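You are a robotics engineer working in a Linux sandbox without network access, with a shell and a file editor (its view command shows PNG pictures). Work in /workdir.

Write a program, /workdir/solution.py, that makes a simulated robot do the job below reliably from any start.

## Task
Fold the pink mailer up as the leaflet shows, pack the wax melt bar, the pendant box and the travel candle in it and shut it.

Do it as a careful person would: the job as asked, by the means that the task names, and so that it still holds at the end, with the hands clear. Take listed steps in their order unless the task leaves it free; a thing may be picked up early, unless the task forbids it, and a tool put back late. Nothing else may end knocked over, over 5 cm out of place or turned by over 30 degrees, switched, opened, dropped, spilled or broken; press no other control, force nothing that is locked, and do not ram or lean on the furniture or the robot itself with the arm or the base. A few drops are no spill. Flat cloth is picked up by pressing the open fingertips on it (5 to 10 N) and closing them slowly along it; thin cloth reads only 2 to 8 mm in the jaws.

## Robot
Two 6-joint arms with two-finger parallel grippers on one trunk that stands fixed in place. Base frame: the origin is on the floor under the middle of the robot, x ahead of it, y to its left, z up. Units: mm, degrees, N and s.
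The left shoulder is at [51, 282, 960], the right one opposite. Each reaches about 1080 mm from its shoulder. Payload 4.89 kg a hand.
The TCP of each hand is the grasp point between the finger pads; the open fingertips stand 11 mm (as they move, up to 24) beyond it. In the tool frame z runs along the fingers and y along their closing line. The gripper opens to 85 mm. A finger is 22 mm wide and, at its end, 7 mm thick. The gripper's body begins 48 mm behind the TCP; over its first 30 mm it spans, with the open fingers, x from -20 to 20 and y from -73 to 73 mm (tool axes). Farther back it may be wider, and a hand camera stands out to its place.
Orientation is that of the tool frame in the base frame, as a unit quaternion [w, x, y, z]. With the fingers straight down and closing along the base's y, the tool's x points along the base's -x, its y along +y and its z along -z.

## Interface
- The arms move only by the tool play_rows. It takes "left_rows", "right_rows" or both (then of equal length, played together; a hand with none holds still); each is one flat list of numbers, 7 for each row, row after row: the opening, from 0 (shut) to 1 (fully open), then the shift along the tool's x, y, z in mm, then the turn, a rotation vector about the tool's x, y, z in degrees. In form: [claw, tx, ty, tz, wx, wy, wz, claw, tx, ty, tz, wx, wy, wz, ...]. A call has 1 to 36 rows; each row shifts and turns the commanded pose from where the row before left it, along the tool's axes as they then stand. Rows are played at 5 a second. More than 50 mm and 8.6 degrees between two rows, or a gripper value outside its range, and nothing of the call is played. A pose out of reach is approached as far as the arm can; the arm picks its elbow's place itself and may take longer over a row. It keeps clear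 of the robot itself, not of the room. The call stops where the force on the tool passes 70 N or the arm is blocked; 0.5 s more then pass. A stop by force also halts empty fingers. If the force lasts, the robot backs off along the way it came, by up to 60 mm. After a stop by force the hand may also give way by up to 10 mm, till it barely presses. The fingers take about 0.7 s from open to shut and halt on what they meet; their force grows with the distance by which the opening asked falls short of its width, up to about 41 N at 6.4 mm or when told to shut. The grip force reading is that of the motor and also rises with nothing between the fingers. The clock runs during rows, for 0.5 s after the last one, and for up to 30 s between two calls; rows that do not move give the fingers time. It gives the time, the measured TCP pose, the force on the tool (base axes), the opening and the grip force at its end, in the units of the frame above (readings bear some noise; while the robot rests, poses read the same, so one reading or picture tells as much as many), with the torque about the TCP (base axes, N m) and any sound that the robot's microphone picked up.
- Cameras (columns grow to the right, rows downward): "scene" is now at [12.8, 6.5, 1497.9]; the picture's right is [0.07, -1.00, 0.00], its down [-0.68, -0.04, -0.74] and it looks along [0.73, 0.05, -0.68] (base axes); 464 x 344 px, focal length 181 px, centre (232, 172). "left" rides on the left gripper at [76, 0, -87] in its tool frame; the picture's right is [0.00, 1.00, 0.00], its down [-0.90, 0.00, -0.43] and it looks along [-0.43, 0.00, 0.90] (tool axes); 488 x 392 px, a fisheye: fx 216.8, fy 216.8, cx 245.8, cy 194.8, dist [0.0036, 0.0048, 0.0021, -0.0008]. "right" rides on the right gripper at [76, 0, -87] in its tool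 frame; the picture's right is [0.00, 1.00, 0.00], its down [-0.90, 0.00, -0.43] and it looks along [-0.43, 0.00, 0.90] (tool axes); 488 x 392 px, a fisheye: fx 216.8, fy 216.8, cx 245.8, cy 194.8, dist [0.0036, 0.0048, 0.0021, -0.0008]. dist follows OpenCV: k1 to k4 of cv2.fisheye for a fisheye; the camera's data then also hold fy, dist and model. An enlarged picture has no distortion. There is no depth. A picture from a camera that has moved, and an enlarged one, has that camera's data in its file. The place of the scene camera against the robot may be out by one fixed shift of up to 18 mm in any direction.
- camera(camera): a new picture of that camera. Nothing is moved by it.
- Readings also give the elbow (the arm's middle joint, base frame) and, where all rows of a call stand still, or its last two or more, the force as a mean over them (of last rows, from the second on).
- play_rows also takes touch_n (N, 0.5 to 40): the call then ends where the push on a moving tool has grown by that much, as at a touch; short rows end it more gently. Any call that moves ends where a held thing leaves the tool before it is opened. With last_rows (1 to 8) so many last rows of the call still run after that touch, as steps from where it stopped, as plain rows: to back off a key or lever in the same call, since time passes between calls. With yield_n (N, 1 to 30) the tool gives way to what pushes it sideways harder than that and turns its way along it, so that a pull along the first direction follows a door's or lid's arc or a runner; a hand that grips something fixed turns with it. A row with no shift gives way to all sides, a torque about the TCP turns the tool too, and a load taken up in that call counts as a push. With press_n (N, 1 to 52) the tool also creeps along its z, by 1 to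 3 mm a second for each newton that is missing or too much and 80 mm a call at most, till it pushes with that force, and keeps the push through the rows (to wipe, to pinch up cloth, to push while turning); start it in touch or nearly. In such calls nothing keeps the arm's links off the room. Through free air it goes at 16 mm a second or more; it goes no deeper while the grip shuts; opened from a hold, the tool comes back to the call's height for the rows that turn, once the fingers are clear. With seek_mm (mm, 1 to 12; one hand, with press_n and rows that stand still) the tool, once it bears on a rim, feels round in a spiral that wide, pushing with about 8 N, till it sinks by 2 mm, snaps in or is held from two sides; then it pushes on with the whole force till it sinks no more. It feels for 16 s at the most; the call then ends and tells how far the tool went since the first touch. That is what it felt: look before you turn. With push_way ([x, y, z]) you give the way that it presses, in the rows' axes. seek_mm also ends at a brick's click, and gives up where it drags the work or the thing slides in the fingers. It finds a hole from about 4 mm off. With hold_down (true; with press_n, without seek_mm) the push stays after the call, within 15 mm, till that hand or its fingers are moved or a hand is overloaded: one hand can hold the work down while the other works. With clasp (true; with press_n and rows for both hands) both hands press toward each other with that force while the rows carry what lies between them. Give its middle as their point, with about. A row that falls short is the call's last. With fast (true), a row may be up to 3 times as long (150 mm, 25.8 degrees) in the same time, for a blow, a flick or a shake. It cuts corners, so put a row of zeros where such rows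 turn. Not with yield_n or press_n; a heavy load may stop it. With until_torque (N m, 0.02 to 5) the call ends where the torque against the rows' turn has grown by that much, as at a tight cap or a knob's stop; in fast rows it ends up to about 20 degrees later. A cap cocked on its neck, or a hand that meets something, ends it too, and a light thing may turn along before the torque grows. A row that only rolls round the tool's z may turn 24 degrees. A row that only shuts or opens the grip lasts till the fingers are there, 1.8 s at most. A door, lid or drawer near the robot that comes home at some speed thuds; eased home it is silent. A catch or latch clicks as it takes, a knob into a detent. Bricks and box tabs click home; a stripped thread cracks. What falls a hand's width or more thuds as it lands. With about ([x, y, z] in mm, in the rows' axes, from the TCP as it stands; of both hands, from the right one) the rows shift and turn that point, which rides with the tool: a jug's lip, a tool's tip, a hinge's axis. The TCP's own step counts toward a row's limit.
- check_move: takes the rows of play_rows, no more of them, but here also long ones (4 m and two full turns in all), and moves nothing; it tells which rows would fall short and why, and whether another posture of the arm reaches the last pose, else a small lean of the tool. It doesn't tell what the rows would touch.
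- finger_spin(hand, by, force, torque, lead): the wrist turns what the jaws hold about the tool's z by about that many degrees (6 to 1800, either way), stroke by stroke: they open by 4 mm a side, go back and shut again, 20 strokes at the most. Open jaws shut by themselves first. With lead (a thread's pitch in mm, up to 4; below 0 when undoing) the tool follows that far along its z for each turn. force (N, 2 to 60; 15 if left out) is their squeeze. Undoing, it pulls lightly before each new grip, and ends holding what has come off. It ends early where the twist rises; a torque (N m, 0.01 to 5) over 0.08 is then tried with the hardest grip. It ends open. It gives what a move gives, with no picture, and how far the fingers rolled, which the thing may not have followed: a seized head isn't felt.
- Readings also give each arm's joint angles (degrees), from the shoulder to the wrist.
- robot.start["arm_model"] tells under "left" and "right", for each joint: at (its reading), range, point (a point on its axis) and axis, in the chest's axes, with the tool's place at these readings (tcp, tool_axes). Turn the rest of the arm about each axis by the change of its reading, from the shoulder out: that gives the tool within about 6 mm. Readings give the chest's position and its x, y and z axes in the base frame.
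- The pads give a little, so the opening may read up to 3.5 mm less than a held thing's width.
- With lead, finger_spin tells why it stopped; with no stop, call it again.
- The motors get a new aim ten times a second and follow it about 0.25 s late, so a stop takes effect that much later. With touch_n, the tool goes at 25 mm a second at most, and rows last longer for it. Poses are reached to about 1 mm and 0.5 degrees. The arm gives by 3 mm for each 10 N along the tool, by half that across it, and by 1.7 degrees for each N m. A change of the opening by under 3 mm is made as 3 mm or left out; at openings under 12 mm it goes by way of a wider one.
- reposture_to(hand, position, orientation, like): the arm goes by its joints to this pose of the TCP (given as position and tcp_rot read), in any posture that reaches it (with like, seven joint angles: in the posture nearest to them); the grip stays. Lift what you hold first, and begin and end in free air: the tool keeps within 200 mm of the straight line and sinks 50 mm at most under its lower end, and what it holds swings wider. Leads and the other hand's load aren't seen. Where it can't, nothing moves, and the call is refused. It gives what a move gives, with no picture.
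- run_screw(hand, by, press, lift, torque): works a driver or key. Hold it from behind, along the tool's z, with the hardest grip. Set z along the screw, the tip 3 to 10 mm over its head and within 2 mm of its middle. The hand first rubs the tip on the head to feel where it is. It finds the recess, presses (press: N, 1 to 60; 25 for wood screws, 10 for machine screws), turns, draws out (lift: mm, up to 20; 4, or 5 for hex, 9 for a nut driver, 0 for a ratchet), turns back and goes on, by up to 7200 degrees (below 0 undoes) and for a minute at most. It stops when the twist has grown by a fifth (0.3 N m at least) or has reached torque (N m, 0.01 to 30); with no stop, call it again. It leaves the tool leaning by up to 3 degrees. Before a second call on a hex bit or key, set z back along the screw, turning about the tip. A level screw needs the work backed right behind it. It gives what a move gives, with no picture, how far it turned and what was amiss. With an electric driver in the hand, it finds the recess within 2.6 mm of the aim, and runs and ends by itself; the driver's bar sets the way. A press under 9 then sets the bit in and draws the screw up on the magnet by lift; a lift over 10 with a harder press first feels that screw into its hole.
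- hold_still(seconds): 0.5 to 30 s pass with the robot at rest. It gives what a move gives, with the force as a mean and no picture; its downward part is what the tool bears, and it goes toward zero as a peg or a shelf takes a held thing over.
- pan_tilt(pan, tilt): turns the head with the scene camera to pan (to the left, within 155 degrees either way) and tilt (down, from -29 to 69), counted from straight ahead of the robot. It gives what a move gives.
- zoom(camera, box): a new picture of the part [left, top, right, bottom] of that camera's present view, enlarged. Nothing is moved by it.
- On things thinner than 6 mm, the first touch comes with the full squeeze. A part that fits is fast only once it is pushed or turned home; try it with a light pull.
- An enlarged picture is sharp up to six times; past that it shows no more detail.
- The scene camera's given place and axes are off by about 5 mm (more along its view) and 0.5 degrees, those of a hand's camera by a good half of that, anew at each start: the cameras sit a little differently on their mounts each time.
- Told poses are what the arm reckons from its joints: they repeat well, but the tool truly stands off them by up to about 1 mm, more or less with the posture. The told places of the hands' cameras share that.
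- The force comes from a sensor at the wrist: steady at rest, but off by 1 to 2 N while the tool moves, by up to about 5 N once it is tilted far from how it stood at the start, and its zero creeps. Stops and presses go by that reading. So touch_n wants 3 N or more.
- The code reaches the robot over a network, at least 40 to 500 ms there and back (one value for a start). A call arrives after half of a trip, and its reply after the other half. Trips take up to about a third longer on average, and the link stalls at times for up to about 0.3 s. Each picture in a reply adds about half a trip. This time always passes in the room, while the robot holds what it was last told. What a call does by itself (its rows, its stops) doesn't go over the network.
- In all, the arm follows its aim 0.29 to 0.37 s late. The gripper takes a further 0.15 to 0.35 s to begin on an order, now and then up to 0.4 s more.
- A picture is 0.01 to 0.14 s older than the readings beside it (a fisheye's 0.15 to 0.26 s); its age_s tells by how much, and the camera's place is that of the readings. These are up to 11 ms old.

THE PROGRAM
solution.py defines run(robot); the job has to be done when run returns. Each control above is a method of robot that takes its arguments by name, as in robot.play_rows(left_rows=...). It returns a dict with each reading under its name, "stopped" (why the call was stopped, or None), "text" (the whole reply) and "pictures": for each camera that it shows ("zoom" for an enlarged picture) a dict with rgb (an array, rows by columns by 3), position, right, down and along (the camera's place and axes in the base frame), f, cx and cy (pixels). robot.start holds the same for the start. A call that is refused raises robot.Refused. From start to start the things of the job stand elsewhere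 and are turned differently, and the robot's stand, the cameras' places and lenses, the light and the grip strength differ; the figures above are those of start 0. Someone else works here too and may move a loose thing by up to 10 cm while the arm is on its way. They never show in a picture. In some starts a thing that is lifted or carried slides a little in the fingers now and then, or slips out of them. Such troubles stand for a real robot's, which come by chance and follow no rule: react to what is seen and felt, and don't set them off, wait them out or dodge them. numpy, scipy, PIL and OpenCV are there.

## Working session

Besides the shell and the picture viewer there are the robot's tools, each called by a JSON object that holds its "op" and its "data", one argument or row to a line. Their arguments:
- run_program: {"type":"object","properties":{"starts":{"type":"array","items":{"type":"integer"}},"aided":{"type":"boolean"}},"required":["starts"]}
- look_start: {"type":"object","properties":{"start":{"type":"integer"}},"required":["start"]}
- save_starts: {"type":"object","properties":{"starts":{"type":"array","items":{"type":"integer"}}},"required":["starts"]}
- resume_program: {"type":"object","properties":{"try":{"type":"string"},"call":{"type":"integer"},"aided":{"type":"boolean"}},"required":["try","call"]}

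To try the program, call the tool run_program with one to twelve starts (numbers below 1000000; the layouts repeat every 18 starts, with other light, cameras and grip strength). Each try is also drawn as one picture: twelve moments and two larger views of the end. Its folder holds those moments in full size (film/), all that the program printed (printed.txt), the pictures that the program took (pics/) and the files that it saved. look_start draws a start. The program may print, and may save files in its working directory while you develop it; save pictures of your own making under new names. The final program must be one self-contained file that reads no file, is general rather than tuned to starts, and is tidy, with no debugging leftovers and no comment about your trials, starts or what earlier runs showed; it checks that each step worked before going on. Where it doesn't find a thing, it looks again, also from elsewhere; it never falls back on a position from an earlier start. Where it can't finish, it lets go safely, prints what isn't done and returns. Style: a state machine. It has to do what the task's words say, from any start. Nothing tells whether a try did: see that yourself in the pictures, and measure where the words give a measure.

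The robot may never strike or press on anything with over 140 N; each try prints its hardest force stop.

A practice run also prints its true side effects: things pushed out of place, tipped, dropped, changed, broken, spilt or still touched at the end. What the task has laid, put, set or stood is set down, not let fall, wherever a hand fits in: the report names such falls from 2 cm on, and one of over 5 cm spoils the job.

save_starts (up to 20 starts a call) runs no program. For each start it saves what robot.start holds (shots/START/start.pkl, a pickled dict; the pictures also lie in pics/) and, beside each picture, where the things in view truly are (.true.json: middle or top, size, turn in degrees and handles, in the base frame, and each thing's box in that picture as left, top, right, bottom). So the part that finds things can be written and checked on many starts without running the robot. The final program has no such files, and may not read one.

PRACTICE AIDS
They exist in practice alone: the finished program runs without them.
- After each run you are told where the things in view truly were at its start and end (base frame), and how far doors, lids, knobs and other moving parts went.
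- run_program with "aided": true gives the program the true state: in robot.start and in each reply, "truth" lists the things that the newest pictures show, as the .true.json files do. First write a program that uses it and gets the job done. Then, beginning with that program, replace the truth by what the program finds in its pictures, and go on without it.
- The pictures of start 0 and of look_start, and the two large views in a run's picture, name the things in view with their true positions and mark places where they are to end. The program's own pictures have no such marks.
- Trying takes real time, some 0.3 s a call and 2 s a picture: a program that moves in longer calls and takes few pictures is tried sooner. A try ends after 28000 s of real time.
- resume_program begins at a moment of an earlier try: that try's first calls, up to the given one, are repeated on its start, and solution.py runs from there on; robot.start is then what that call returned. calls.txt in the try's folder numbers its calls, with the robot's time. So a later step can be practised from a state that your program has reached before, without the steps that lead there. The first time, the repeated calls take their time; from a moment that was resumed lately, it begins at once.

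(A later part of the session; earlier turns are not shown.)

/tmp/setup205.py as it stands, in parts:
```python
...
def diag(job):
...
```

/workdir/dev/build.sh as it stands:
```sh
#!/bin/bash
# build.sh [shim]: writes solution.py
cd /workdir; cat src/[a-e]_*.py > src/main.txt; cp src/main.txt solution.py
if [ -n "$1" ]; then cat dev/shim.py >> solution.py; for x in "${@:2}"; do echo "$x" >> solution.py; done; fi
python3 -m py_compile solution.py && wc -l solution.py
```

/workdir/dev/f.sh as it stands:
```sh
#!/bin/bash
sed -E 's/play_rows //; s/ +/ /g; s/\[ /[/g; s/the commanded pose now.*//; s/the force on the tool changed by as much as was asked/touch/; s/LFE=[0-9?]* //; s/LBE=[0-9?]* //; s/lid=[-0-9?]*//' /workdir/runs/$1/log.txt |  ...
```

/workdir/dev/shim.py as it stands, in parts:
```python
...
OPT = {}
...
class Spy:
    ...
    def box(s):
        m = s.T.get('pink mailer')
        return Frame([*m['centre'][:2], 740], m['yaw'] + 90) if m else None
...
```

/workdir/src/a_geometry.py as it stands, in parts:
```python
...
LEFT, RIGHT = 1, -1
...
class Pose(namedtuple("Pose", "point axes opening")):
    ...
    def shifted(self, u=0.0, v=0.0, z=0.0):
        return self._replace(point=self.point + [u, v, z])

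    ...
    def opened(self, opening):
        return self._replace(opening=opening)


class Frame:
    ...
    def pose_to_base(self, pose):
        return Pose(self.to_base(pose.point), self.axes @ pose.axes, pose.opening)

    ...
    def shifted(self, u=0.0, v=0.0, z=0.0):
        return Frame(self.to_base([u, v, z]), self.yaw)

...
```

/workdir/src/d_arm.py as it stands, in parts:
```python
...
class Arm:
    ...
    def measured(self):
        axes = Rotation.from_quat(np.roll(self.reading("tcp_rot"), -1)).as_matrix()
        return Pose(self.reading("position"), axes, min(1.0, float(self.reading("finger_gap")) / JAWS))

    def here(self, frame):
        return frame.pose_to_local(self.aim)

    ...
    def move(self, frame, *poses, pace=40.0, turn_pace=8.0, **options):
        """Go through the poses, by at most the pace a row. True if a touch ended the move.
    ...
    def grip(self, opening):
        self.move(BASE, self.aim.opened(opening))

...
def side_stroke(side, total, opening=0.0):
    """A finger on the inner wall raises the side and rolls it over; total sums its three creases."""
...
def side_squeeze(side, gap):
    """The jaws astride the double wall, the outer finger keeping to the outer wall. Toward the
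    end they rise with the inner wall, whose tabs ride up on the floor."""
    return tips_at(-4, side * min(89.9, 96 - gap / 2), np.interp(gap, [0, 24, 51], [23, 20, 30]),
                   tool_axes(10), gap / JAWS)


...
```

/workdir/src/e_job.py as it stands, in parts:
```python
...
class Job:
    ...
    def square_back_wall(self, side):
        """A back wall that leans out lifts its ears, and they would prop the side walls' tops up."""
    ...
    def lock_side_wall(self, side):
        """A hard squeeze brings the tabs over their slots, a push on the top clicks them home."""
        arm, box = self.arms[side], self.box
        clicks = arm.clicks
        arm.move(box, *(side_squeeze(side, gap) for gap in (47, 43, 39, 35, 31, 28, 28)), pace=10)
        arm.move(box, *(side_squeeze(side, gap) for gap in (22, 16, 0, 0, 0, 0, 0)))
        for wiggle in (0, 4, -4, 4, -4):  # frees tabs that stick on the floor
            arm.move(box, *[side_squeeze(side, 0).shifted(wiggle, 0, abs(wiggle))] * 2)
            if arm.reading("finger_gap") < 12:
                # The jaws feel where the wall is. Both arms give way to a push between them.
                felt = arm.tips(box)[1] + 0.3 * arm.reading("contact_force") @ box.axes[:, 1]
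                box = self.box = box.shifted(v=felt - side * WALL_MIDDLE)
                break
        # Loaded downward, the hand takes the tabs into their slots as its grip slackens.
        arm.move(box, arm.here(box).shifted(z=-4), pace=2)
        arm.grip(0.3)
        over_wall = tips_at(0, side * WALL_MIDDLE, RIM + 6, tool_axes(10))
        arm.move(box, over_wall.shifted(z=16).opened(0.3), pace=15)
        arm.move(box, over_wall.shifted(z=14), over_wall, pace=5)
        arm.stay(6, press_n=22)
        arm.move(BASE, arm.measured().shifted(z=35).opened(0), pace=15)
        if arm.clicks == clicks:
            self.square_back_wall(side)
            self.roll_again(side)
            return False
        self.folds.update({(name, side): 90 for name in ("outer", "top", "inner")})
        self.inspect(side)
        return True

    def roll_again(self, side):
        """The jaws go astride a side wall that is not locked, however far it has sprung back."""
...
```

```bash
cd /workdir && dev/f.sh 063_start2121; dev/f.sh 064_start2121
```

```text
== lock the right side wall (after call 0)
 1 386s r 7r tips[-4. -81.8 20.6] F[1. 1.4 0.1] gap 27.6 grip 1 | B=84 O=89.1 T=89.9 I=69.8 tab v=62.60 z=5.53
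 2 388s r 7r tips[-4. -90.4 21.4] F[-0.3 1.6 -1.3] gap 9.2 grip 38 | B=84 O=90.0 T=68.8 I=111.2 tab v=86.69 z=3.44
 3 390s r 2r tips[-3.9 -89.9 22.6] F[0.7 -0.9 -2.4] gap 9.2 grip 38 | B=84 O=90.0 T=68.8 I=111.2 tab v=86.69 z=3.44
 4 391s r 2r tips[-3.9 -89.6 20.1] F[1.2 -0.5 1.5] gap 9.2 grip 38 | B=84 O=90.0 T=69.1 I=111.0 tab v=86.80 z=3.40
 5 393s r 1r tips[-4.1 -89.8 19.6] F[0.7 -0.1 0.1] gap 25.3 grip 0 | B=84 O=89.8 T=72.6 I=106.5 tab v=85.47 z=3.02
 6 395s r 5r tips[0. -90.3 92.2] F[0.7 0.3 -0.4] gap 25.3 grip 0 | B=84 O=89.8 T=73.8 I=105.3 tab v=85.42 z=2.87
 7 397s r 4r tips[-0.1 -90.2 76.1] F[0.1 -0.3 0.8] gap 0.0 grip 29 | B=84 O=89.8 T=74.5 I=104.7 tab v=85.52 z=2.79
 8 399s r 6r tips[1.2 -88.7 70. ] F[-7. -0.7 19.6] gap 0.0 grip 28 press_n=22 | B=87 O=90.4 T=85.1 I=95.3 tab v=86.70 z=1.38 heard: click, click
 9 401s r 3r tips[1.3 -89.9 100.9] F[0.8 0.2 -0.5] gap 0.0 grip 30 | B=88 O=89.6 T=84.1 I=95.2 tab v=85.41 z=1.61
 SHORT [0. -1.1 -4.1]
=> lock the right side wall: True 401s real 66 B=88 O=89.6 T=84.1 I=95.2 tab v=85.41 z=1.61 box [622. 188.] 0 z743 t1 err [1.7 0.7 1.4] 0.0
B=88 O=89.6 T=84.1 I=95.2 tab v=85.41 z=1.61 box[266. -428. 12.]86t0 candle[181. -427. 12.]-84t0
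== lock the right side wall (after call 0)
 1 391s r 7r tips[-3.8 -81.6 21.5] F[0.6 1.7 0.1] gap 28.8 grip 1 | B=88 O=90.3 T=99.1 I=58.8 tab v=60.62 z=4.48
 2 393s r 7r tips[-4.1 -89.9 22.2] F[0.6 -0.5 1.1] gap 9.2 grip 38 | B=87 O=90.0 T=71.9 I=108.2 tab v=86.68 z=3.07
 3 395s r 2r tips[-4. -90. 22.3] F[0.8 -0.4 0.8] gap 9.2 grip 38 | B=87 O=90.0 T=71.9 I=108.2 tab v=86.68 z=3.07
 4 396s r 2r tips[-4. -89.8 22. ] F[-2.1 -2.3 9.8] gap 9.2 grip 38 | B=87 O=90.0 T=72.0 I=108.2 tab v=86.80 z=3.06
 5 398s r 1r tips[-4.1 -89.8 22.6] F[0.1 0.5 0.4] gap 25.3 grip 0 | B=87 O=89.7 T=78.0 I=101.2 tab v=85.41 z=2.37
 6 401s r 5r tips[-0. -89.8 88.8] F[0.4 0.6 -0.5] gap 25.3 grip 0 | B=87 O=89.7 T=79.3 I=100.0 tab v=85.50 z=2.20
 7 402s r 4r tips[-0.1 -90.2 76.6] F[0.7 0.3 -0.2] gap 0.0 grip 29 | B=87 O=89.7 T=80.2 I=99.1 tab v=85.48 z=2.09
 8 405s r 6r tips[1.4 -88.5 69.9] F[-7.3 -0.2 20.3] gap 0.0 grip 28 press_n=22 | B=87 O=90.4 T=88.4 I=92.0 tab v=86.68 z=0.96 heard: click, click
 9 406s r 3r tips[1.2 -89.7 100.4] F[1.2 0.8 -0.4] gap 0.0 grip 29 | B=87 O=89.6 T=87.6 I=91.9 tab v=85.61 z=1.16
 SHORT [-0.3 -1.1 -4.5]
=> lock the right side wall: True 406s real 66 B=87 O=89.6 T=87.6 I=91.9 tab v=85.61 z=1.16 box [622. 188.] 0 z742 t1 err [1.7 0.8 1.4] 0.0
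B=87 O=89.6 T=87.6 I=91.9 tab v=85.61 z=1.16 melt[351. -428. 12.]-87t0 box[266. -428. 12.]86t0 candle[181. -427. 12.]-84t0
```

```bash
cd /workdir; sed -i 's/        arm.move(box, arm.here(box).shifted(z=-4), pace=2)/        arm.stay(4, press_n=10)/' src/e_job.py; cat > /tmp/diag.py <<'EOF'
def _ang(s):
    S='right' if 'left' not in s.state else 'left'
    o,t,i=(s.T.get(f'{S} {k}',{'now':0})['now'] for k in ('outer wall','wall top','inner wall'))
    a=np.radians(np.cumsum([o,t,i])); L=np.array([67.5,7.3,68.2]); q=''.join('' if f'{S} {k}' in s.now else '?' for k in ('outer wall','wall top','inner wall'))
    return f"B={s.T['back wall']['now']:.0f} O={o:.1f} T={t:.1f} I={i:.1f}{q} tab v={93.5+L@np.cos(a):.2f} z={1.5+L@np.sin(a):.2f}"
Spy.angles=_ang
def setup(job):
    job.left.aim=job.left.measured().opened(0); job.right.aim=job.right.measured().opened(0)
    job.roll_again(RIGHT)
    job.square_back_wall=job.roll_again=job.inspect=job.let_go=lambda *a:None
OPT.update(resume='/workdir/runs/057_start2121/s000.pkl',first='lock the right side wall',last='lock the right side wall',setup=setup)
TRIES=1
EOF
dev/build.sh shim "$(cat /tmp/diag.py)"
```

```text
1538 solution.py
```

{"op": "resume_program", "data": {
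  "try": "057_start2121",
  "call": 125,
  "aided": true
}}

```text
start 2121: the program ran to its end; ended at 436 s after 14 calls; force stops 0; side effects: order mailer front is still touched; picture: runs/065_start2121/film.png
truly, at the start (base frame, mm): pink mailer middle [773.0, 167.0, 741.0], turned -83.0 degrees; wax melt bar middle [973.0, -240.0, 752.0], turned -87.0 degrees; pink mailer inside top [777.0, 168.0, 743.0], turned -83.0 degrees; pendant box middle [888.0, -240.0, 752.0], turned -94.0 degrees; travel candle middle [803.0, -239.0, 752.0], turned -84.0 degrees; pink mailer left front ear middle [674.0, 271.0, 741.0], turned to -0.0 degrees (shut 90.0, open 0.0); pink mailer front wall middle [686.0, 157.0, 741.0], turned to 0.0 degrees (shut 90.0, open 0.0); pink mailer left outer wall middle [758.0, 294.0, 741.0], turned to -0.0 degrees (shut 90.0, open 0.0); pink mailer left wall top middle [754.0, 331.0, 741.0], turned to 0.0 degrees (shut 90.0, open 0.0); pink mailer left inner wall middle [750.0, 368.0, 741.0], turned to 0.0 degrees (shut 90.0, open 0.0); pink mailer right front ear middle [700.0, 44.0, 741.0], turned to -0.0 degrees (shut 90.0, open 0.0); pink mailer left back ear middle [846.0, 291.0, 741.0], turned to 0.0 degrees (shut 90.0, open 0.0); pink mailer back wall middle [861.0, 178.0, 741.0], turned to -0.0 degrees (shut 90.0, open 0.0); pink mailer right outer wall middle [788.0, 41.0, 741.0], turned to -0.0 degrees (shut 90.0, open 0.0); pink mailer right wall top middle [792.0, 4.0, 741.0], turned to 0.0 degrees (shut 90.0, open 0.0); pink mailer right back ear middle [872.0, 64.0, 741.0], turned to 0.0 degrees (shut 90.0, open 0.0)
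truly, at the end (base frame, mm): pink mailer middle [622.0, 188.0, 742.0], turned -90.0 degrees; wax melt bar middle [973.0, -240.0, 752.0], turned -87.0 degrees; pink mailer inside top [626.0, 188.0, 744.0], turned -90.0 degrees; pendant box middle [888.0, -240.0, 752.0], turned -94.0 degrees; travel candle middle [803.0, -239.0, 752.0], turned -84.0 degrees; pink mailer left front ear middle [592.0, 278.0, 776.0], turned to 91.6 degrees (shut 90.0, open 0.0); pink mailer right inner wall middle [623.0, 87.0, 809.0], turned to 66.2 degrees (shut 90.0, open 0.0); pink mailer front wall middle [568.0, 188.0, 777.0], turned to 88.9 degrees (shut 90.0, open 0.0); pink mailer right lid wing middle [699.0, 81.0, 859.0], turned to 0.0 degrees (shut 90.0, open 0.0); pink mailer right wall top middle [623.0, 54.0, 799.0], turned to 51.0 degrees (shut 90.0, open 0.0); pink mailer left back ear middle [656.0, 277.0, 776.0], turned to 93.5 degrees (shut 90.0, open 0.0); pink mailer right front ear middle [592.0, 98.0, 776.0], turned to 89.3 degrees (shut 90.0, open 0.0); pink mailer right back ear middle [655.0, 99.0, 776.0], turned to 90.2 degrees (shut 90.0, open 0.0); pink mailer right outer wall middle [622.0, 74.0, 769.0], turned to 51.6 degrees (shut 90.0, open 0.0); pink mailer left outer wall middle [622.0, 316.0, 743.0], turned to 0.4 degrees (shut 90.0, open 0.0); pink mailer lid middle [699.0, 188.0, 859.0], turned to -12.5 degrees (shut 90.0, open 0.0)
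truly, parts that move: pink mailer left front ear turns from 90 (shut) to 0 (open) degrees: -0 at the start, -0 to 91.6 on the way, 91.6 at the end; pink mailer front wall turns from 90 (shut) to 0 (open) degrees: 0 at the start, 0 to 89.4 on the way, 88.9 at the end; pink mailer left outer wall turns from 90 (shut) to 0 (open) degrees: -0 at the start, -0 to 0.4 on the way, 0.4 at the end; pink mailer left wall top turns from 90 (shut) to 0 (open) degrees: 0 at the start, 0 to 0.3 on the way, 0.3 at the end; pink mailer left inner wall turns from 90 (shut) to 0 (open) degrees: 0 at the start, 0 to 0 on the way, 0 at the end; pink mailer right front ear turns from 90 (shut) to 0 (open) degrees: -0 at the start, -0 to 89.5 on the way, 89.3 at the end; pink mailer left back ear turns from 90 (shut) to 0 (open) degrees: 0 at the start, 0 to 93.5 on the way, 93.5 at the end; pink mailer back wall turns from 90 (shut) to 0 (open) degrees: -0 at the start, -0 to 85.2 on the way, 85.2 at the end
Did not manage to lock the right side wall (try 1).
Not done: lock the right side wall.
```

```bash
cd /workdir && dev/f.sh 065_start2121
```

```text
 1 403s r 14r tips[10.2 -106.6 229.1] F[0.2 0.6 0.6] gap 0.0 grip 30 | B=84 O=51.6 T=51.3 I=62.8??? tab v=67.71 z=78.36
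 2 403s camera | B=84 O=51.6 T=51.3 I=62.8??? tab v=67.71 z=78.36
 fold ('outer', -1) 48 score 0.25
 3 408s r 13r tips[-19.7 -189.4 105.4] F[2.2 0.3 0.7] gap 51.3 grip 0 | B=84 O=51.6 T=51.3 I=62.8? tab v=67.71 z=78.36
 4 411s r 10r tips[-4.1 -115.1 56.2] F[2.4 0.6 0.4] gap 51.3 grip 0 | B=84 O=51.6 T=51.3 I=62.8? tab v=67.71 z=78.36
 5 417s r 27r tips[-3.1 -74.4 37.8] F[0.2 0.8 1.4] gap 51.3 grip 1 | B=84 O=85.0 T=51.3 I=78.4? tab v=38.04 z=34.96
== lock the right side wall (after call 5)
 6 420s r 7r tips[-4.5 -82. 21. ] F[-0.3 1.2 0. ] gap 28.1 grip 0 | B=85 O=88.5 T=51.3 I=88.4? tab v=44.23 z=22.85
 7 422s r 7r tips[-4.7 -90.4 21.6] F[0.8 -0.7 -2.1] gap 9.2 grip 38 | B=85 O=90.0 T=51.3 I=111.3? tab v=67.41 z=8.49
 8 424s r 2r tips[-3.6 -90.6 22.6] F[-0.8 0.2 -3.5] gap 9.2 grip 38 | B=85 O=90.0 T=51.3 I=111.6? tab v=67.75 z=8.38
 9 426s r 4r tips[-1.7 -88.3 19.4] F[-3. -0.4 8.6] gap 9.2 grip 38 press_n=10 | B=85 O=90.0 T=51.3 I=111.2? tab v=67.29 z=8.52
 10 428s r 1r tips[-2.4 -88.9 20.5] F[0.1 0.5 -0.4] gap 26.0 grip 0 | B=85 O=89.9 T=51.3 I=109.7? tab v=65.61 z=9.13
 11 430s r 5r tips[-0.3 -91.1 87.2] F[0.3 0.7 -0.3] gap 26.0 grip 0 | B=85 O=52.1 T=51.3 I=66.0? tab v=66.24 z=74.41
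 SHORT [-0.3 -1.2 -5.1]
 12 432s r 4r tips[0.5 -89.8 76. ] F[0.6 0.4 0.4] gap 0.0 grip 29 | B=85 O=51.6 T=51.3 I=66.0? tab v=66.87 z=74.65
 13 434s r 6r tips[1.7 -87.9 69.9] F[-4.8 0.8 20.3] gap 0.0 grip 28 press_n=22 | B=85 O=52.5 T=51.3 I=67.0? tab v=65.53 z=73.04
 14 436s r 3r tips[2.4 -89.4 100.9] F[0.6 0.1 0.2] gap 0.0 grip 29 | B=85 O=51.6 T=51.3 I=66.2? tab v=66.83 z=74.41
 SHORT [0.6 -1.3 -4. ]
=> lock the right side wall: False 436s real 128 B=85 O=51.6 T=51.3 I=66.2? tab v=66.83 z=74.41 box [622. 188.] 0 z742 t1 err [1.7 0.4 1.4] 0.0
B=85 O=51.6 T=51.3 I=66.2? tab v=66.83 z=74.41 melt[351. -428. 12.]-87t0 box[266. -428. 12.]86t0 candle[181. -427. 12.]-84t0
```

```bash
cd /workdir; sed -i 's/arm.stay(4, press_n=10)/arm.stay(4, press_n=8)/' src/e_job.py; python3 - <<'EOF'
s=open('/tmp/diag.py').read()
i=s.index('def setup')
s=s[:i]+'''def setup(job):
    arm=job.right; box=job.box; arm.aim=box.pose_to_base(side_stroke(RIGHT,225,0.6)); job.left.aim=job.left.measured().opened(0)
    arm.move(box, *(side_squeeze(RIGHT, gap) for gap in (47, 43, 39, 35, 31, 28, 28)), pace=10)
    arm.move(box, *(side_squeeze(RIGHT, gap) for gap in GAPS))
    arm.grip(0.3); arm.move(box,arm.here(box).shifted(z=80),pace=15); arm.move(box,arm.here(box).shifted(z=10).opened(0))
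    job.square_back_wall(RIGHT); job.roll_again(RIGHT)
    job.square_back_wall=job.roll_again=job.inspect=job.let_go=lambda *a:None
OPT.update(resume='/workdir/runs/057_start2121/s000.pkl',first='lock the right side wall',last='lock the right side wall',setup=setup)
TRIES=1
'''
open('/tmp/diag.py','w').write(s)
EOF
dev/build.sh shim "$(cat /tmp/diag.py)" "GAPS=(22,16,13,13,13,13,13)"
```

```text
1542 solution.py
```

{"op": "resume_program", "data": {
  "try": "059_start2121",
  "call": 119,
  "aided": true
}}

```text
start 2121: the program ran to its end; ended at 452 s after 24 calls; force stops 0; side effects: order mailer front is still touched; picture: runs/066_start2121/film.png
truly, at the start (base frame, mm): pink mailer middle [773.0, 167.0, 741.0], turned -83.0 degrees; wax melt bar middle [973.0, -240.0, 752.0], turned -87.0 degrees; pink mailer inside top [777.0, 168.0, 743.0], turned -83.0 degrees; pendant box middle [888.0, -240.0, 752.0], turned -94.0 degrees; travel candle middle [803.0, -239.0, 752.0], turned -84.0 degrees; pink mailer left front ear middle [674.0, 271.0, 741.0], turned to -0.0 degrees (shut 90.0, open 0.0); pink mailer front wall middle [686.0, 157.0, 741.0], turned to 0.0 degrees (shut 90.0, open 0.0); pink mailer left outer wall middle [758.0, 294.0, 741.0], turned to -0.0 degrees (shut 90.0, open 0.0); pink mailer left wall top middle [754.0, 331.0, 741.0], turned to 0.0 degrees (shut 90.0, open 0.0); pink mailer left inner wall middle [750.0, 368.0, 741.0], turned to 0.0 degrees (shut 90.0, open 0.0); pink mailer right front ear middle [700.0, 44.0, 741.0], turned to -0.0 degrees (shut 90.0, open 0.0); pink mailer left back ear middle [846.0, 291.0, 741.0], turned to 0.0 degrees (shut 90.0, open 0.0); pink mailer back wall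 middle [861.0, 178.0, 741.0], turned to -0.0 degrees (shut 90.0, open 0.0); pink mailer right outer wall middle [788.0, 41.0, 741.0], turned to -0.0 degrees (shut 90.0, open 0.0); pink mailer right wall top middle [792.0, 4.0, 741.0], turned to 0.0 degrees (shut 90.0, open 0.0); pink mailer right back ear middle [872.0, 64.0, 741.0], turned to 0.0 degrees (shut 90.0, open 0.0)
truly, at the end (base frame, mm): pink mailer middle [622.0, 188.0, 742.0], turned -90.0 degrees; wax melt bar middle [973.0, -240.0, 752.0], turned -87.0 degrees; pink mailer inside top [626.0, 188.0, 744.0], turned -90.0 degrees; pendant box middle [888.0, -240.0, 752.0], turned -94.0 degrees; travel candle middle [803.0, -239.0, 752.0], turned -84.0 degrees; pink mailer left front ear middle [592.0, 277.0, 775.0], turned to 91.6 degrees (shut 90.0, open 0.0); pink mailer right wall top middle [623.0, 98.0, 810.0], turned to 88.3 degrees (shut 90.0, open 0.0); pink mailer front wall middle [568.0, 188.0, 776.0], turned to 89.5 degrees (shut 90.0, open 0.0); pink mailer right lid wing middle [690.0, 81.0, 861.0], turned to 0.0 degrees (shut 90.0, open 0.0); pink mailer right inner wall middle [622.0, 102.0, 777.0], turned to 91.1 degrees (shut 90.0, open 0.0); pink mailer right outer wall middle [622.0, 95.0, 777.0], turned to 89.6 degrees (shut 90.0, open 0.0); pink mailer left back ear middle [653.0, 276.0, 775.0], turned to 93.5 degrees (shut 90.0, open 0.0); pink mailer left outer wall middle [622.0, 316.0, 742.0], turned to 0.2 degrees (shut 90.0, open 0.0); pink mailer lid middle [690.0, 188.0, 861.0], turned to -12.4 degrees (shut 90.0, open 0.0); pink mailer back wall middle [677.0, 188.0, 776.0], turned to 89.4 degrees (shut 90.0, open 0.0); pink mailer left wall top middle [622.0, 353.0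, 742.0], turned to 0.3 degrees (shut 90.0, open 0.0)
truly, parts that move: pink mailer left front ear turns from 90 (shut) to 0 (open) degrees: -0 at the start, -0 to 91.6 on the way, 91.6 at the end; pink mailer front wall turns from 90 (shut) to 0 (open) degrees: 0 at the start, 0 to 89.5 on the way, 89.5 at the end; pink mailer left outer wall turns from 90 (shut) to 0 (open) degrees: -0 at the start, -0 to 0.3 on the way, 0.2 at the end; pink mailer left wall top turns from 90 (shut) to 0 (open) degrees: 0 at the start, 0 to 0.3 on the way, 0.3 at the end; pink mailer left inner wall turns from 90 (shut) to 0 (open) degrees: 0 at the start, 0 to 0.2 on the way, 0.2 at the end; pink mailer right front ear turns from 90 (shut) to 0 (open) degrees: -0 at the start, -0 to 91.2 on the way, 89 at the end; pink mailer left back ear turns from 90 (shut) to 0 (open) degrees: 0 at the start, 0 to 93.6 on the way, 93.5 at the end; pink mailer back wall turns from 90 (shut) to 0 (open) degrees: -0 at the start, -0 to 89.8 on the way, 89.4 at the end
The mailer is folded, packed and shut.
```

```bash
cd /workdir && dev/build.sh shim "$(cat /tmp/diag.py)" "GAPS=(22,16,0,0,0,0,0)"
```

```text
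1542 solution.py
```

{"op": "resume_program", "data": {
  "try": "059_start2121",
  "call": 119,
  "aided": true
}}

```text
start 2121: the program ran to its end; ended at 448 s after 24 calls; force stops 0; side effects: order mailer front is still touched; picture: runs/067_start2121/film.png
truly, at the start (base frame, mm): pink mailer middle [773.0, 167.0, 741.0], turned -83.0 degrees; wax melt bar middle [973.0, -240.0, 752.0], turned -87.0 degrees; pink mailer inside top [777.0, 168.0, 743.0], turned -83.0 degrees; pendant box middle [888.0, -240.0, 752.0], turned -94.0 degrees; travel candle middle [803.0, -239.0, 752.0], turned -84.0 degrees; pink mailer left front ear middle [674.0, 271.0, 741.0], turned to -0.0 degrees (shut 90.0, open 0.0); pink mailer front wall middle [686.0, 157.0, 741.0], turned to 0.0 degrees (shut 90.0, open 0.0); pink mailer left outer wall middle [758.0, 294.0, 741.0], turned to -0.0 degrees (shut 90.0, open 0.0); pink mailer left wall top middle [754.0, 331.0, 741.0], turned to 0.0 degrees (shut 90.0, open 0.0); pink mailer left inner wall middle [750.0, 368.0, 741.0], turned to 0.0 degrees (shut 90.0, open 0.0); pink mailer right front ear middle [700.0, 44.0, 741.0], turned to -0.0 degrees (shut 90.0, open 0.0); pink mailer left back ear middle [846.0, 291.0, 741.0], turned to 0.0 degrees (shut 90.0, open 0.0); pink mailer back wall middle [861.0, 178.0, 741.0], turned to -0.0 degrees (shut 90.0, open 0.0); pink mailer right outer wall middle [788.0, 41.0, 741.0], turned to -0.0 degrees (shut 90.0, open 0.0); pink mailer right wall top middle [792.0, 4.0, 741.0], turned to 0.0 degrees (shut 90.0, open 0.0); pink mailer right back ear middle [872.0, 64.0, 741.0], turned to 0.0 degrees (shut 90.0, open 0.0)
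truly, at the end (base frame, mm): pink mailer middle [622.0, 188.0, 742.0], turned -90.0 degrees; wax melt bar middle [973.0, -240.0, 752.0], turned -87.0 degrees; pink mailer inside top [626.0, 188.0, 744.0], turned -90.0 degrees; pendant box middle [888.0, -240.0, 752.0], turned -94.0 degrees; travel candle middle [803.0, -239.0, 752.0], turned -84.0 degrees; pink mailer left front ear middle [592.0, 277.0, 775.0], turned to 91.6 degrees (shut 90.0, open 0.0); pink mailer right wall top middle [623.0, 98.0, 810.0], turned to 88.1 degrees (shut 90.0, open 0.0); pink mailer front wall middle [568.0, 188.0, 776.0], turned to 89.6 degrees (shut 90.0, open 0.0); pink mailer right lid wing middle [691.0, 81.0, 860.0], turned to 0.0 degrees (shut 90.0, open 0.0); pink mailer right inner wall middle [623.0, 102.0, 777.0], turned to 91.3 degrees (shut 90.0, open 0.0); pink mailer right outer wall middle [623.0, 95.0, 776.0], turned to 89.6 degrees (shut 90.0, open 0.0); pink mailer left back ear middle [653.0, 277.0, 775.0], turned to 93.5 degrees (shut 90.0, open 0.0); pink mailer left outer wall middle [622.0, 316.0, 742.0], turned to 0.2 degrees (shut 90.0, open 0.0); pink mailer lid middle [691.0, 188.0, 860.0], turned to -12.3 degrees (shut 90.0, open 0.0); pink mailer back wall middle [677.0, 188.0, 776.0], turned to 88.6 degrees (shut 90.0, open 0.0); pink mailer left wall top middle [622.0, 353.0, 742.0], turned to 0.3 degrees (shut 90.0, open 0.0)
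truly, parts that move: pink mailer left front ear turns from 90 (shut) to 0 (open) degrees: -0 at the start, -0 to 91.6 on the way, 91.6 at the end; pink mailer front wall turns from 90 (shut) to 0 (open) degrees: 0 at the start, 0 to 89.7 on the way, 89.6 at the end; pink mailer left outer wall turns from 90 (shut) to 0 (open) degrees: -0 at the start, -0 to 0.3 on the way, 0.2 at the end; pink mailer left wall top turns from 90 (shut) to 0 (open) degrees: 0 at the start, 0 to 0.3 on the way, 0.3 at the end; pink mailer left inner wall turns from 90 (shut) to 0 (open) degrees: 0 at the start, 0 to 0.2 on the way, 0.2 at the end; pink mailer right front ear turns from 90 (shut) to 0 (open) degrees: -0 at the start, -0 to 91.2 on the way, 89.5 at the end; pink mailer left back ear turns from 90 (shut) to 0 (open) degrees: 0 at the start, 0 to 93.6 on the way, 93.5 at the end; pink mailer back wall turns from 90 (shut) to 0 (open) degrees: -0 at the start, -0 to 88.6 on the way, 88.6 at the end
Did not manage to lock the right side wall (try 1).
Not done: lock the right side wall.
```

```bash
cd /workdir && for r in 066 067; do dev/f.sh ${r}_start2121 | sed -E 's/tips\[[^]]*\] //'; done
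```

```text
 1 391s r 7r F[0.6 1.7 0.1] gap 28.8 grip 1 | B=88 O=90.3 T=99.1 I=58.8 tab v=60.62 z=4.48
 2 393s r 7r F[-0.2 4.5 2.9] gap 17.2 grip 13 | B=88 O=89.2 T=76.8 I=93.9 tab v=75.40 z=3.62
 3 396s r 1r F[0.4 1.1 0.7] gap 26.0 grip 0 | B=88 O=89.0 T=79.9 I=86.0 tab v=69.75 z=4.55
 4 398s r 6r F[0.6 0.4 -0.5] gap 25.5 grip 0 | B=88 O=51.7 T=57.4 I=50.9 tab v=68.86 z=84.70
 5 400s r 1r F[0.6 0.2 -0.1] gap 0.0 grip 30 | B=88 O=51.6 T=57.4 I=50.9 tab v=69.00 z=84.74
 6 404s r 14r F[-0.4 1.1 2.2] gap 0.0 grip 31 | B=88 O=51.5 T=57.4 I=50.8 tab v=69.19 z=84.89
 7 406s r 5r F[-0.4 1.4 2.5] gap 0.0 grip 30 | B=88 O=51.5 T=57.3 I=50.8 tab v=69.24 z=85.01
 8 409s r 13r F[0.4 0.9 2.4] gap 0.0 grip 30 touch_n=5 | B=90 O=51.4 T=57.3 I=50.8 tab v=69.39 z=85.05
 9 411s r 4r F[-0.6 1.1 1.5] gap 0.0 grip 31 | B=90 O=51.4 T=57.3 I=50.8 tab v=69.39 z=85.05
 10 415s r 12r F[0.6 0.3 0.6] gap 0.0 grip 31 | B=90 O=51.4 T=57.3 I=50.8?? tab v=69.39 z=85.05
 11 418s r 14r F[-0.1 0.3 -0.3] gap 0.0 grip 31 | B=90 O=51.4 T=57.3 I=50.8??? tab v=69.39 z=85.05
 12 418s camera | B=90 O=51.4 T=57.3 I=50.8?? tab v=69.39 z=85.05
 fold ('outer', -1) 50 score 0.26
 13 423s r 13r F[2.2 1. 1. ] gap 50.8 grip 0 | B=90 O=51.4 T=57.3 I=50.8? tab v=69.39 z=85.05
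 14 426s r 10r F[0.8 0. 0.9] gap 50.8 grip 0 | B=90 O=51.4 T=57.3 I=50.8? tab v=69.39 z=85.05
 15 432s r 27r F[0.1 0.6 0.7] gap 50.8 grip 0 | B=90 O=85.3 T=57.3 I=69.2? tab v=35.27 z=37.27
== lock the right side wall (after call 15)
 16 435s r 7r F[0.4 1. 0.4] gap 28.1 grip 0 | B=89 O=88.7 T=57.3 I=75.8? tab v=38.14 z=27.61
 17 437s r 7r F[0.2 0.1 -2.5] gap 9.2 grip 38 | B=89 O=90.0 T=57.3 I=110.7? tab v=73.18 z=6.23
 18 439s r 2r F[0. -0.3 -2.4] gap 9.2 grip 38 | B=89 O=90.0 T=57.3 I=110.7? tab v=73.18 z=6.23
 19 441s r 4r F[-0.9 -1.7 7.1] gap 9.2 grip 38 press_n=8 | B=89 O=90.0 T=57.3 I=110.4? tab v=72.83 z=6.31
 20 443s r 1r F[1. 0.4 -0.1] gap 25.3 grip 0 | B=89 O=89.7 T=57.3 I=103.1? tab v=64.52 z=8.85
 21 445s r 5r F[0.6 1.2 0.2] gap 25.3 grip 0 | B=89 O=89.7 T=57.3 I=102.5? tab v=63.85 z=9.09
 SHORT [0.4 -0.2 -4.1]
 22 448s r 4r F[-0.3 0.6 0. ] gap 0.0 grip 30 | B=89 O=89.7 T=57.3 I=102.2? tab v=63.51 z=9.22
 23 450s r 6r F[-5.9 -1. 19.9] gap 0.0 grip 28 press_n=22 | B=89 O=90.4 T=57.3 I=91.2? tab v=51.63 z=14.50 heard: click, click
 24 451s r 3r F[-0.1 0.3 -0.3] gap 0.0 grip 30 | B=89 O=89.6 T=57.3 I=91.1? tab v=51.72 z=15.15
 SHORT [-0.4 -1.3 -4. ]
=> lock the right side wall: True 451s real 208 B=89 O=89.6 T=57.3 I=91.1? tab v=51.72 z=15.15 box [622. 188.] 0 z742 t1 err [1.7 1.1 1.4] 0.0
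B=89 O=89.6 T=57.3 I=91.1? tab v=51.72 z=15.15 melt[351. -428. 12.]-87t0 box[266. -428. 12.]86t0 candle[181. -427. 12.]-84t0
 1 391s r 7r F[0.6 1.7 0.1] gap 28.8 grip 1 | B=88 O=90.3 T=99.1 I=58.8 tab v=60.62 z=4.48
 2 393s r 7r F[0.5 -0.2 0.8] gap 9.2 grip 38 | B=87 O=90.0 T=72.0 I=108.2 tab v=86.80 z=3.06
 3 395s r 1r F[0.2 0.6 0.3] gap 25.3 grip 0 | B=87 O=89.7 T=79.4 I=99.9 tab v=85.49 z=2.19
 4 397s r 6r F[0.6 0.6 -0.3] gap 25.3 grip 0 | B=88 O=89.7 T=80.3 I=99.0 tab v=85.47 z=2.08 heard: click, click
 5 399s r 1r F[0.7 0.2 -0.4] gap 0.0 grip 29 | B=88 O=89.7 T=80.3 I=99.0 tab v=85.47 z=2.08
 6 403s r 14r F[-0.1 0.7 2.3] gap 0.0 grip 29 | B=88 O=89.7 T=80.3 I=99.0 tab v=85.47 z=2.08
 7 405s r 5r F[-0.3 1.1 2. ] gap 0.0 grip 30 | B=88 O=89.7 T=80.3 I=99.0 tab v=85.47 z=2.08
 8 409s r 13r F[-0.1 1.1 1.7] gap 0.0 grip 29 touch_n=5 | B=88 O=89.7 T=80.3 I=99.0 tab v=85.47 z=2.08
 9 411s r 4r F[-0.5 1.1 2.2] gap 0.0 grip 29 | B=89 O=89.7 T=80.3 I=99.0 tab v=85.47 z=2.08
 10 414s r 12r F[0.2 1.2 0.1] gap 0.0 grip 29 | B=89 O=89.7 T=80.3 I=99.0? tab v=85.47 z=2.08
 11 418s r 14r F[0.2 0.8 0.4] gap 0.0 grip 29 | B=89 O=89.7 T=80.3 I=99.0?? tab v=85.47 z=2.08
 12 418s camera | B=89 O=89.7 T=80.3 I=99.0? tab v=85.47 z=2.08
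 fold ('outer', -1) 88 score 0.22
 13 422s r 12r F[0.5 0.6 0.3] gap 50.8 grip 0 | B=89 O=89.7 T=80.3 I=99.0 tab v=85.47 z=2.08
 14 425s r 9r F[0.5 0.4 0.1] gap 50.8 grip 0 | B=89 O=89.7 T=80.3 I=99.0 tab v=85.47 z=2.08
 15 429s r 14r F[0.9 0.7 0.2] gap 50.8 grip 0 | B=89 O=89.7 T=80.3 I=99.0 tab v=85.47 z=2.08
== lock the right side wall (after call 15)
 16 431s r 7r F[0.7 0.5 0.6] gap 28.3 grip 0 | B=89 O=89.7 T=80.4 I=98.9 tab v=85.47 z=2.06
 17 434s r 7r F[0.1 -0.8 0.3] gap 9.7 grip 38 | B=89 O=89.7 T=81.0 I=99.3 tab v=86.65 z=1.98
 18 436s r 2r F[-0.6 -0.7 -0.7] gap 9.7 grip 37 | B=89 O=89.7 T=81.0 I=99.3 tab v=86.65 z=1.98
 19 437s r 4r F[-5.2 -1.9 8.7] gap 9.7 grip 38 press_n=8 | B=89 O=90.1 T=81.1 I=99.3 tab v=86.76 z=1.92
 20 440s r 1r F[0.6 0.9 0.2] gap 25.3 grip 0 | B=89 O=89.6 T=81.2 I=98.1 tab v=85.46 z=1.98
 21 442s r 5r F[0.5 0.4 0. ] gap 25.3 grip 0 | B=89 O=89.6 T=81.2 I=98.1 tab v=85.46 z=1.98
 SHORT [0.7 -0.4 -4.6]
 22 444s r 4r F[0.7 0.4 0.8] gap 0.0 grip 29 | B=89 O=89.6 T=81.2 I=98.1 tab v=85.46 z=1.98
 23 446s r 6r F[-5.7 0.7 21.5] gap 0.0 grip 29 press_n=22 | B=89 O=90.3 T=88.4 I=92.0 tab v=86.68 z=0.97
 24 448s r 3r F[-0.2 1.1 -0.4] gap 0.0 grip 28 | B=89 O=89.6 T=88.1 I=91.3 tab v=85.49 z=1.10
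 SHORT [-0.5 -1.5 -4.4]
=> lock the right side wall: False 448s real 298 B=89 O=89.6 T=88.1 I=91.3 tab v=85.49 z=1.10 box [622. 188.] 0 z742 t1 err [1.7 0.2 1.4] 0.0
B=89 O=89.6 T=88.1 I=91.3 tab v=85.49 z=1.10 melt[351. -428. 12.]-87t0 box[266. -428. 12.]86t0 candle[181. -427. 12.]-84t0
```

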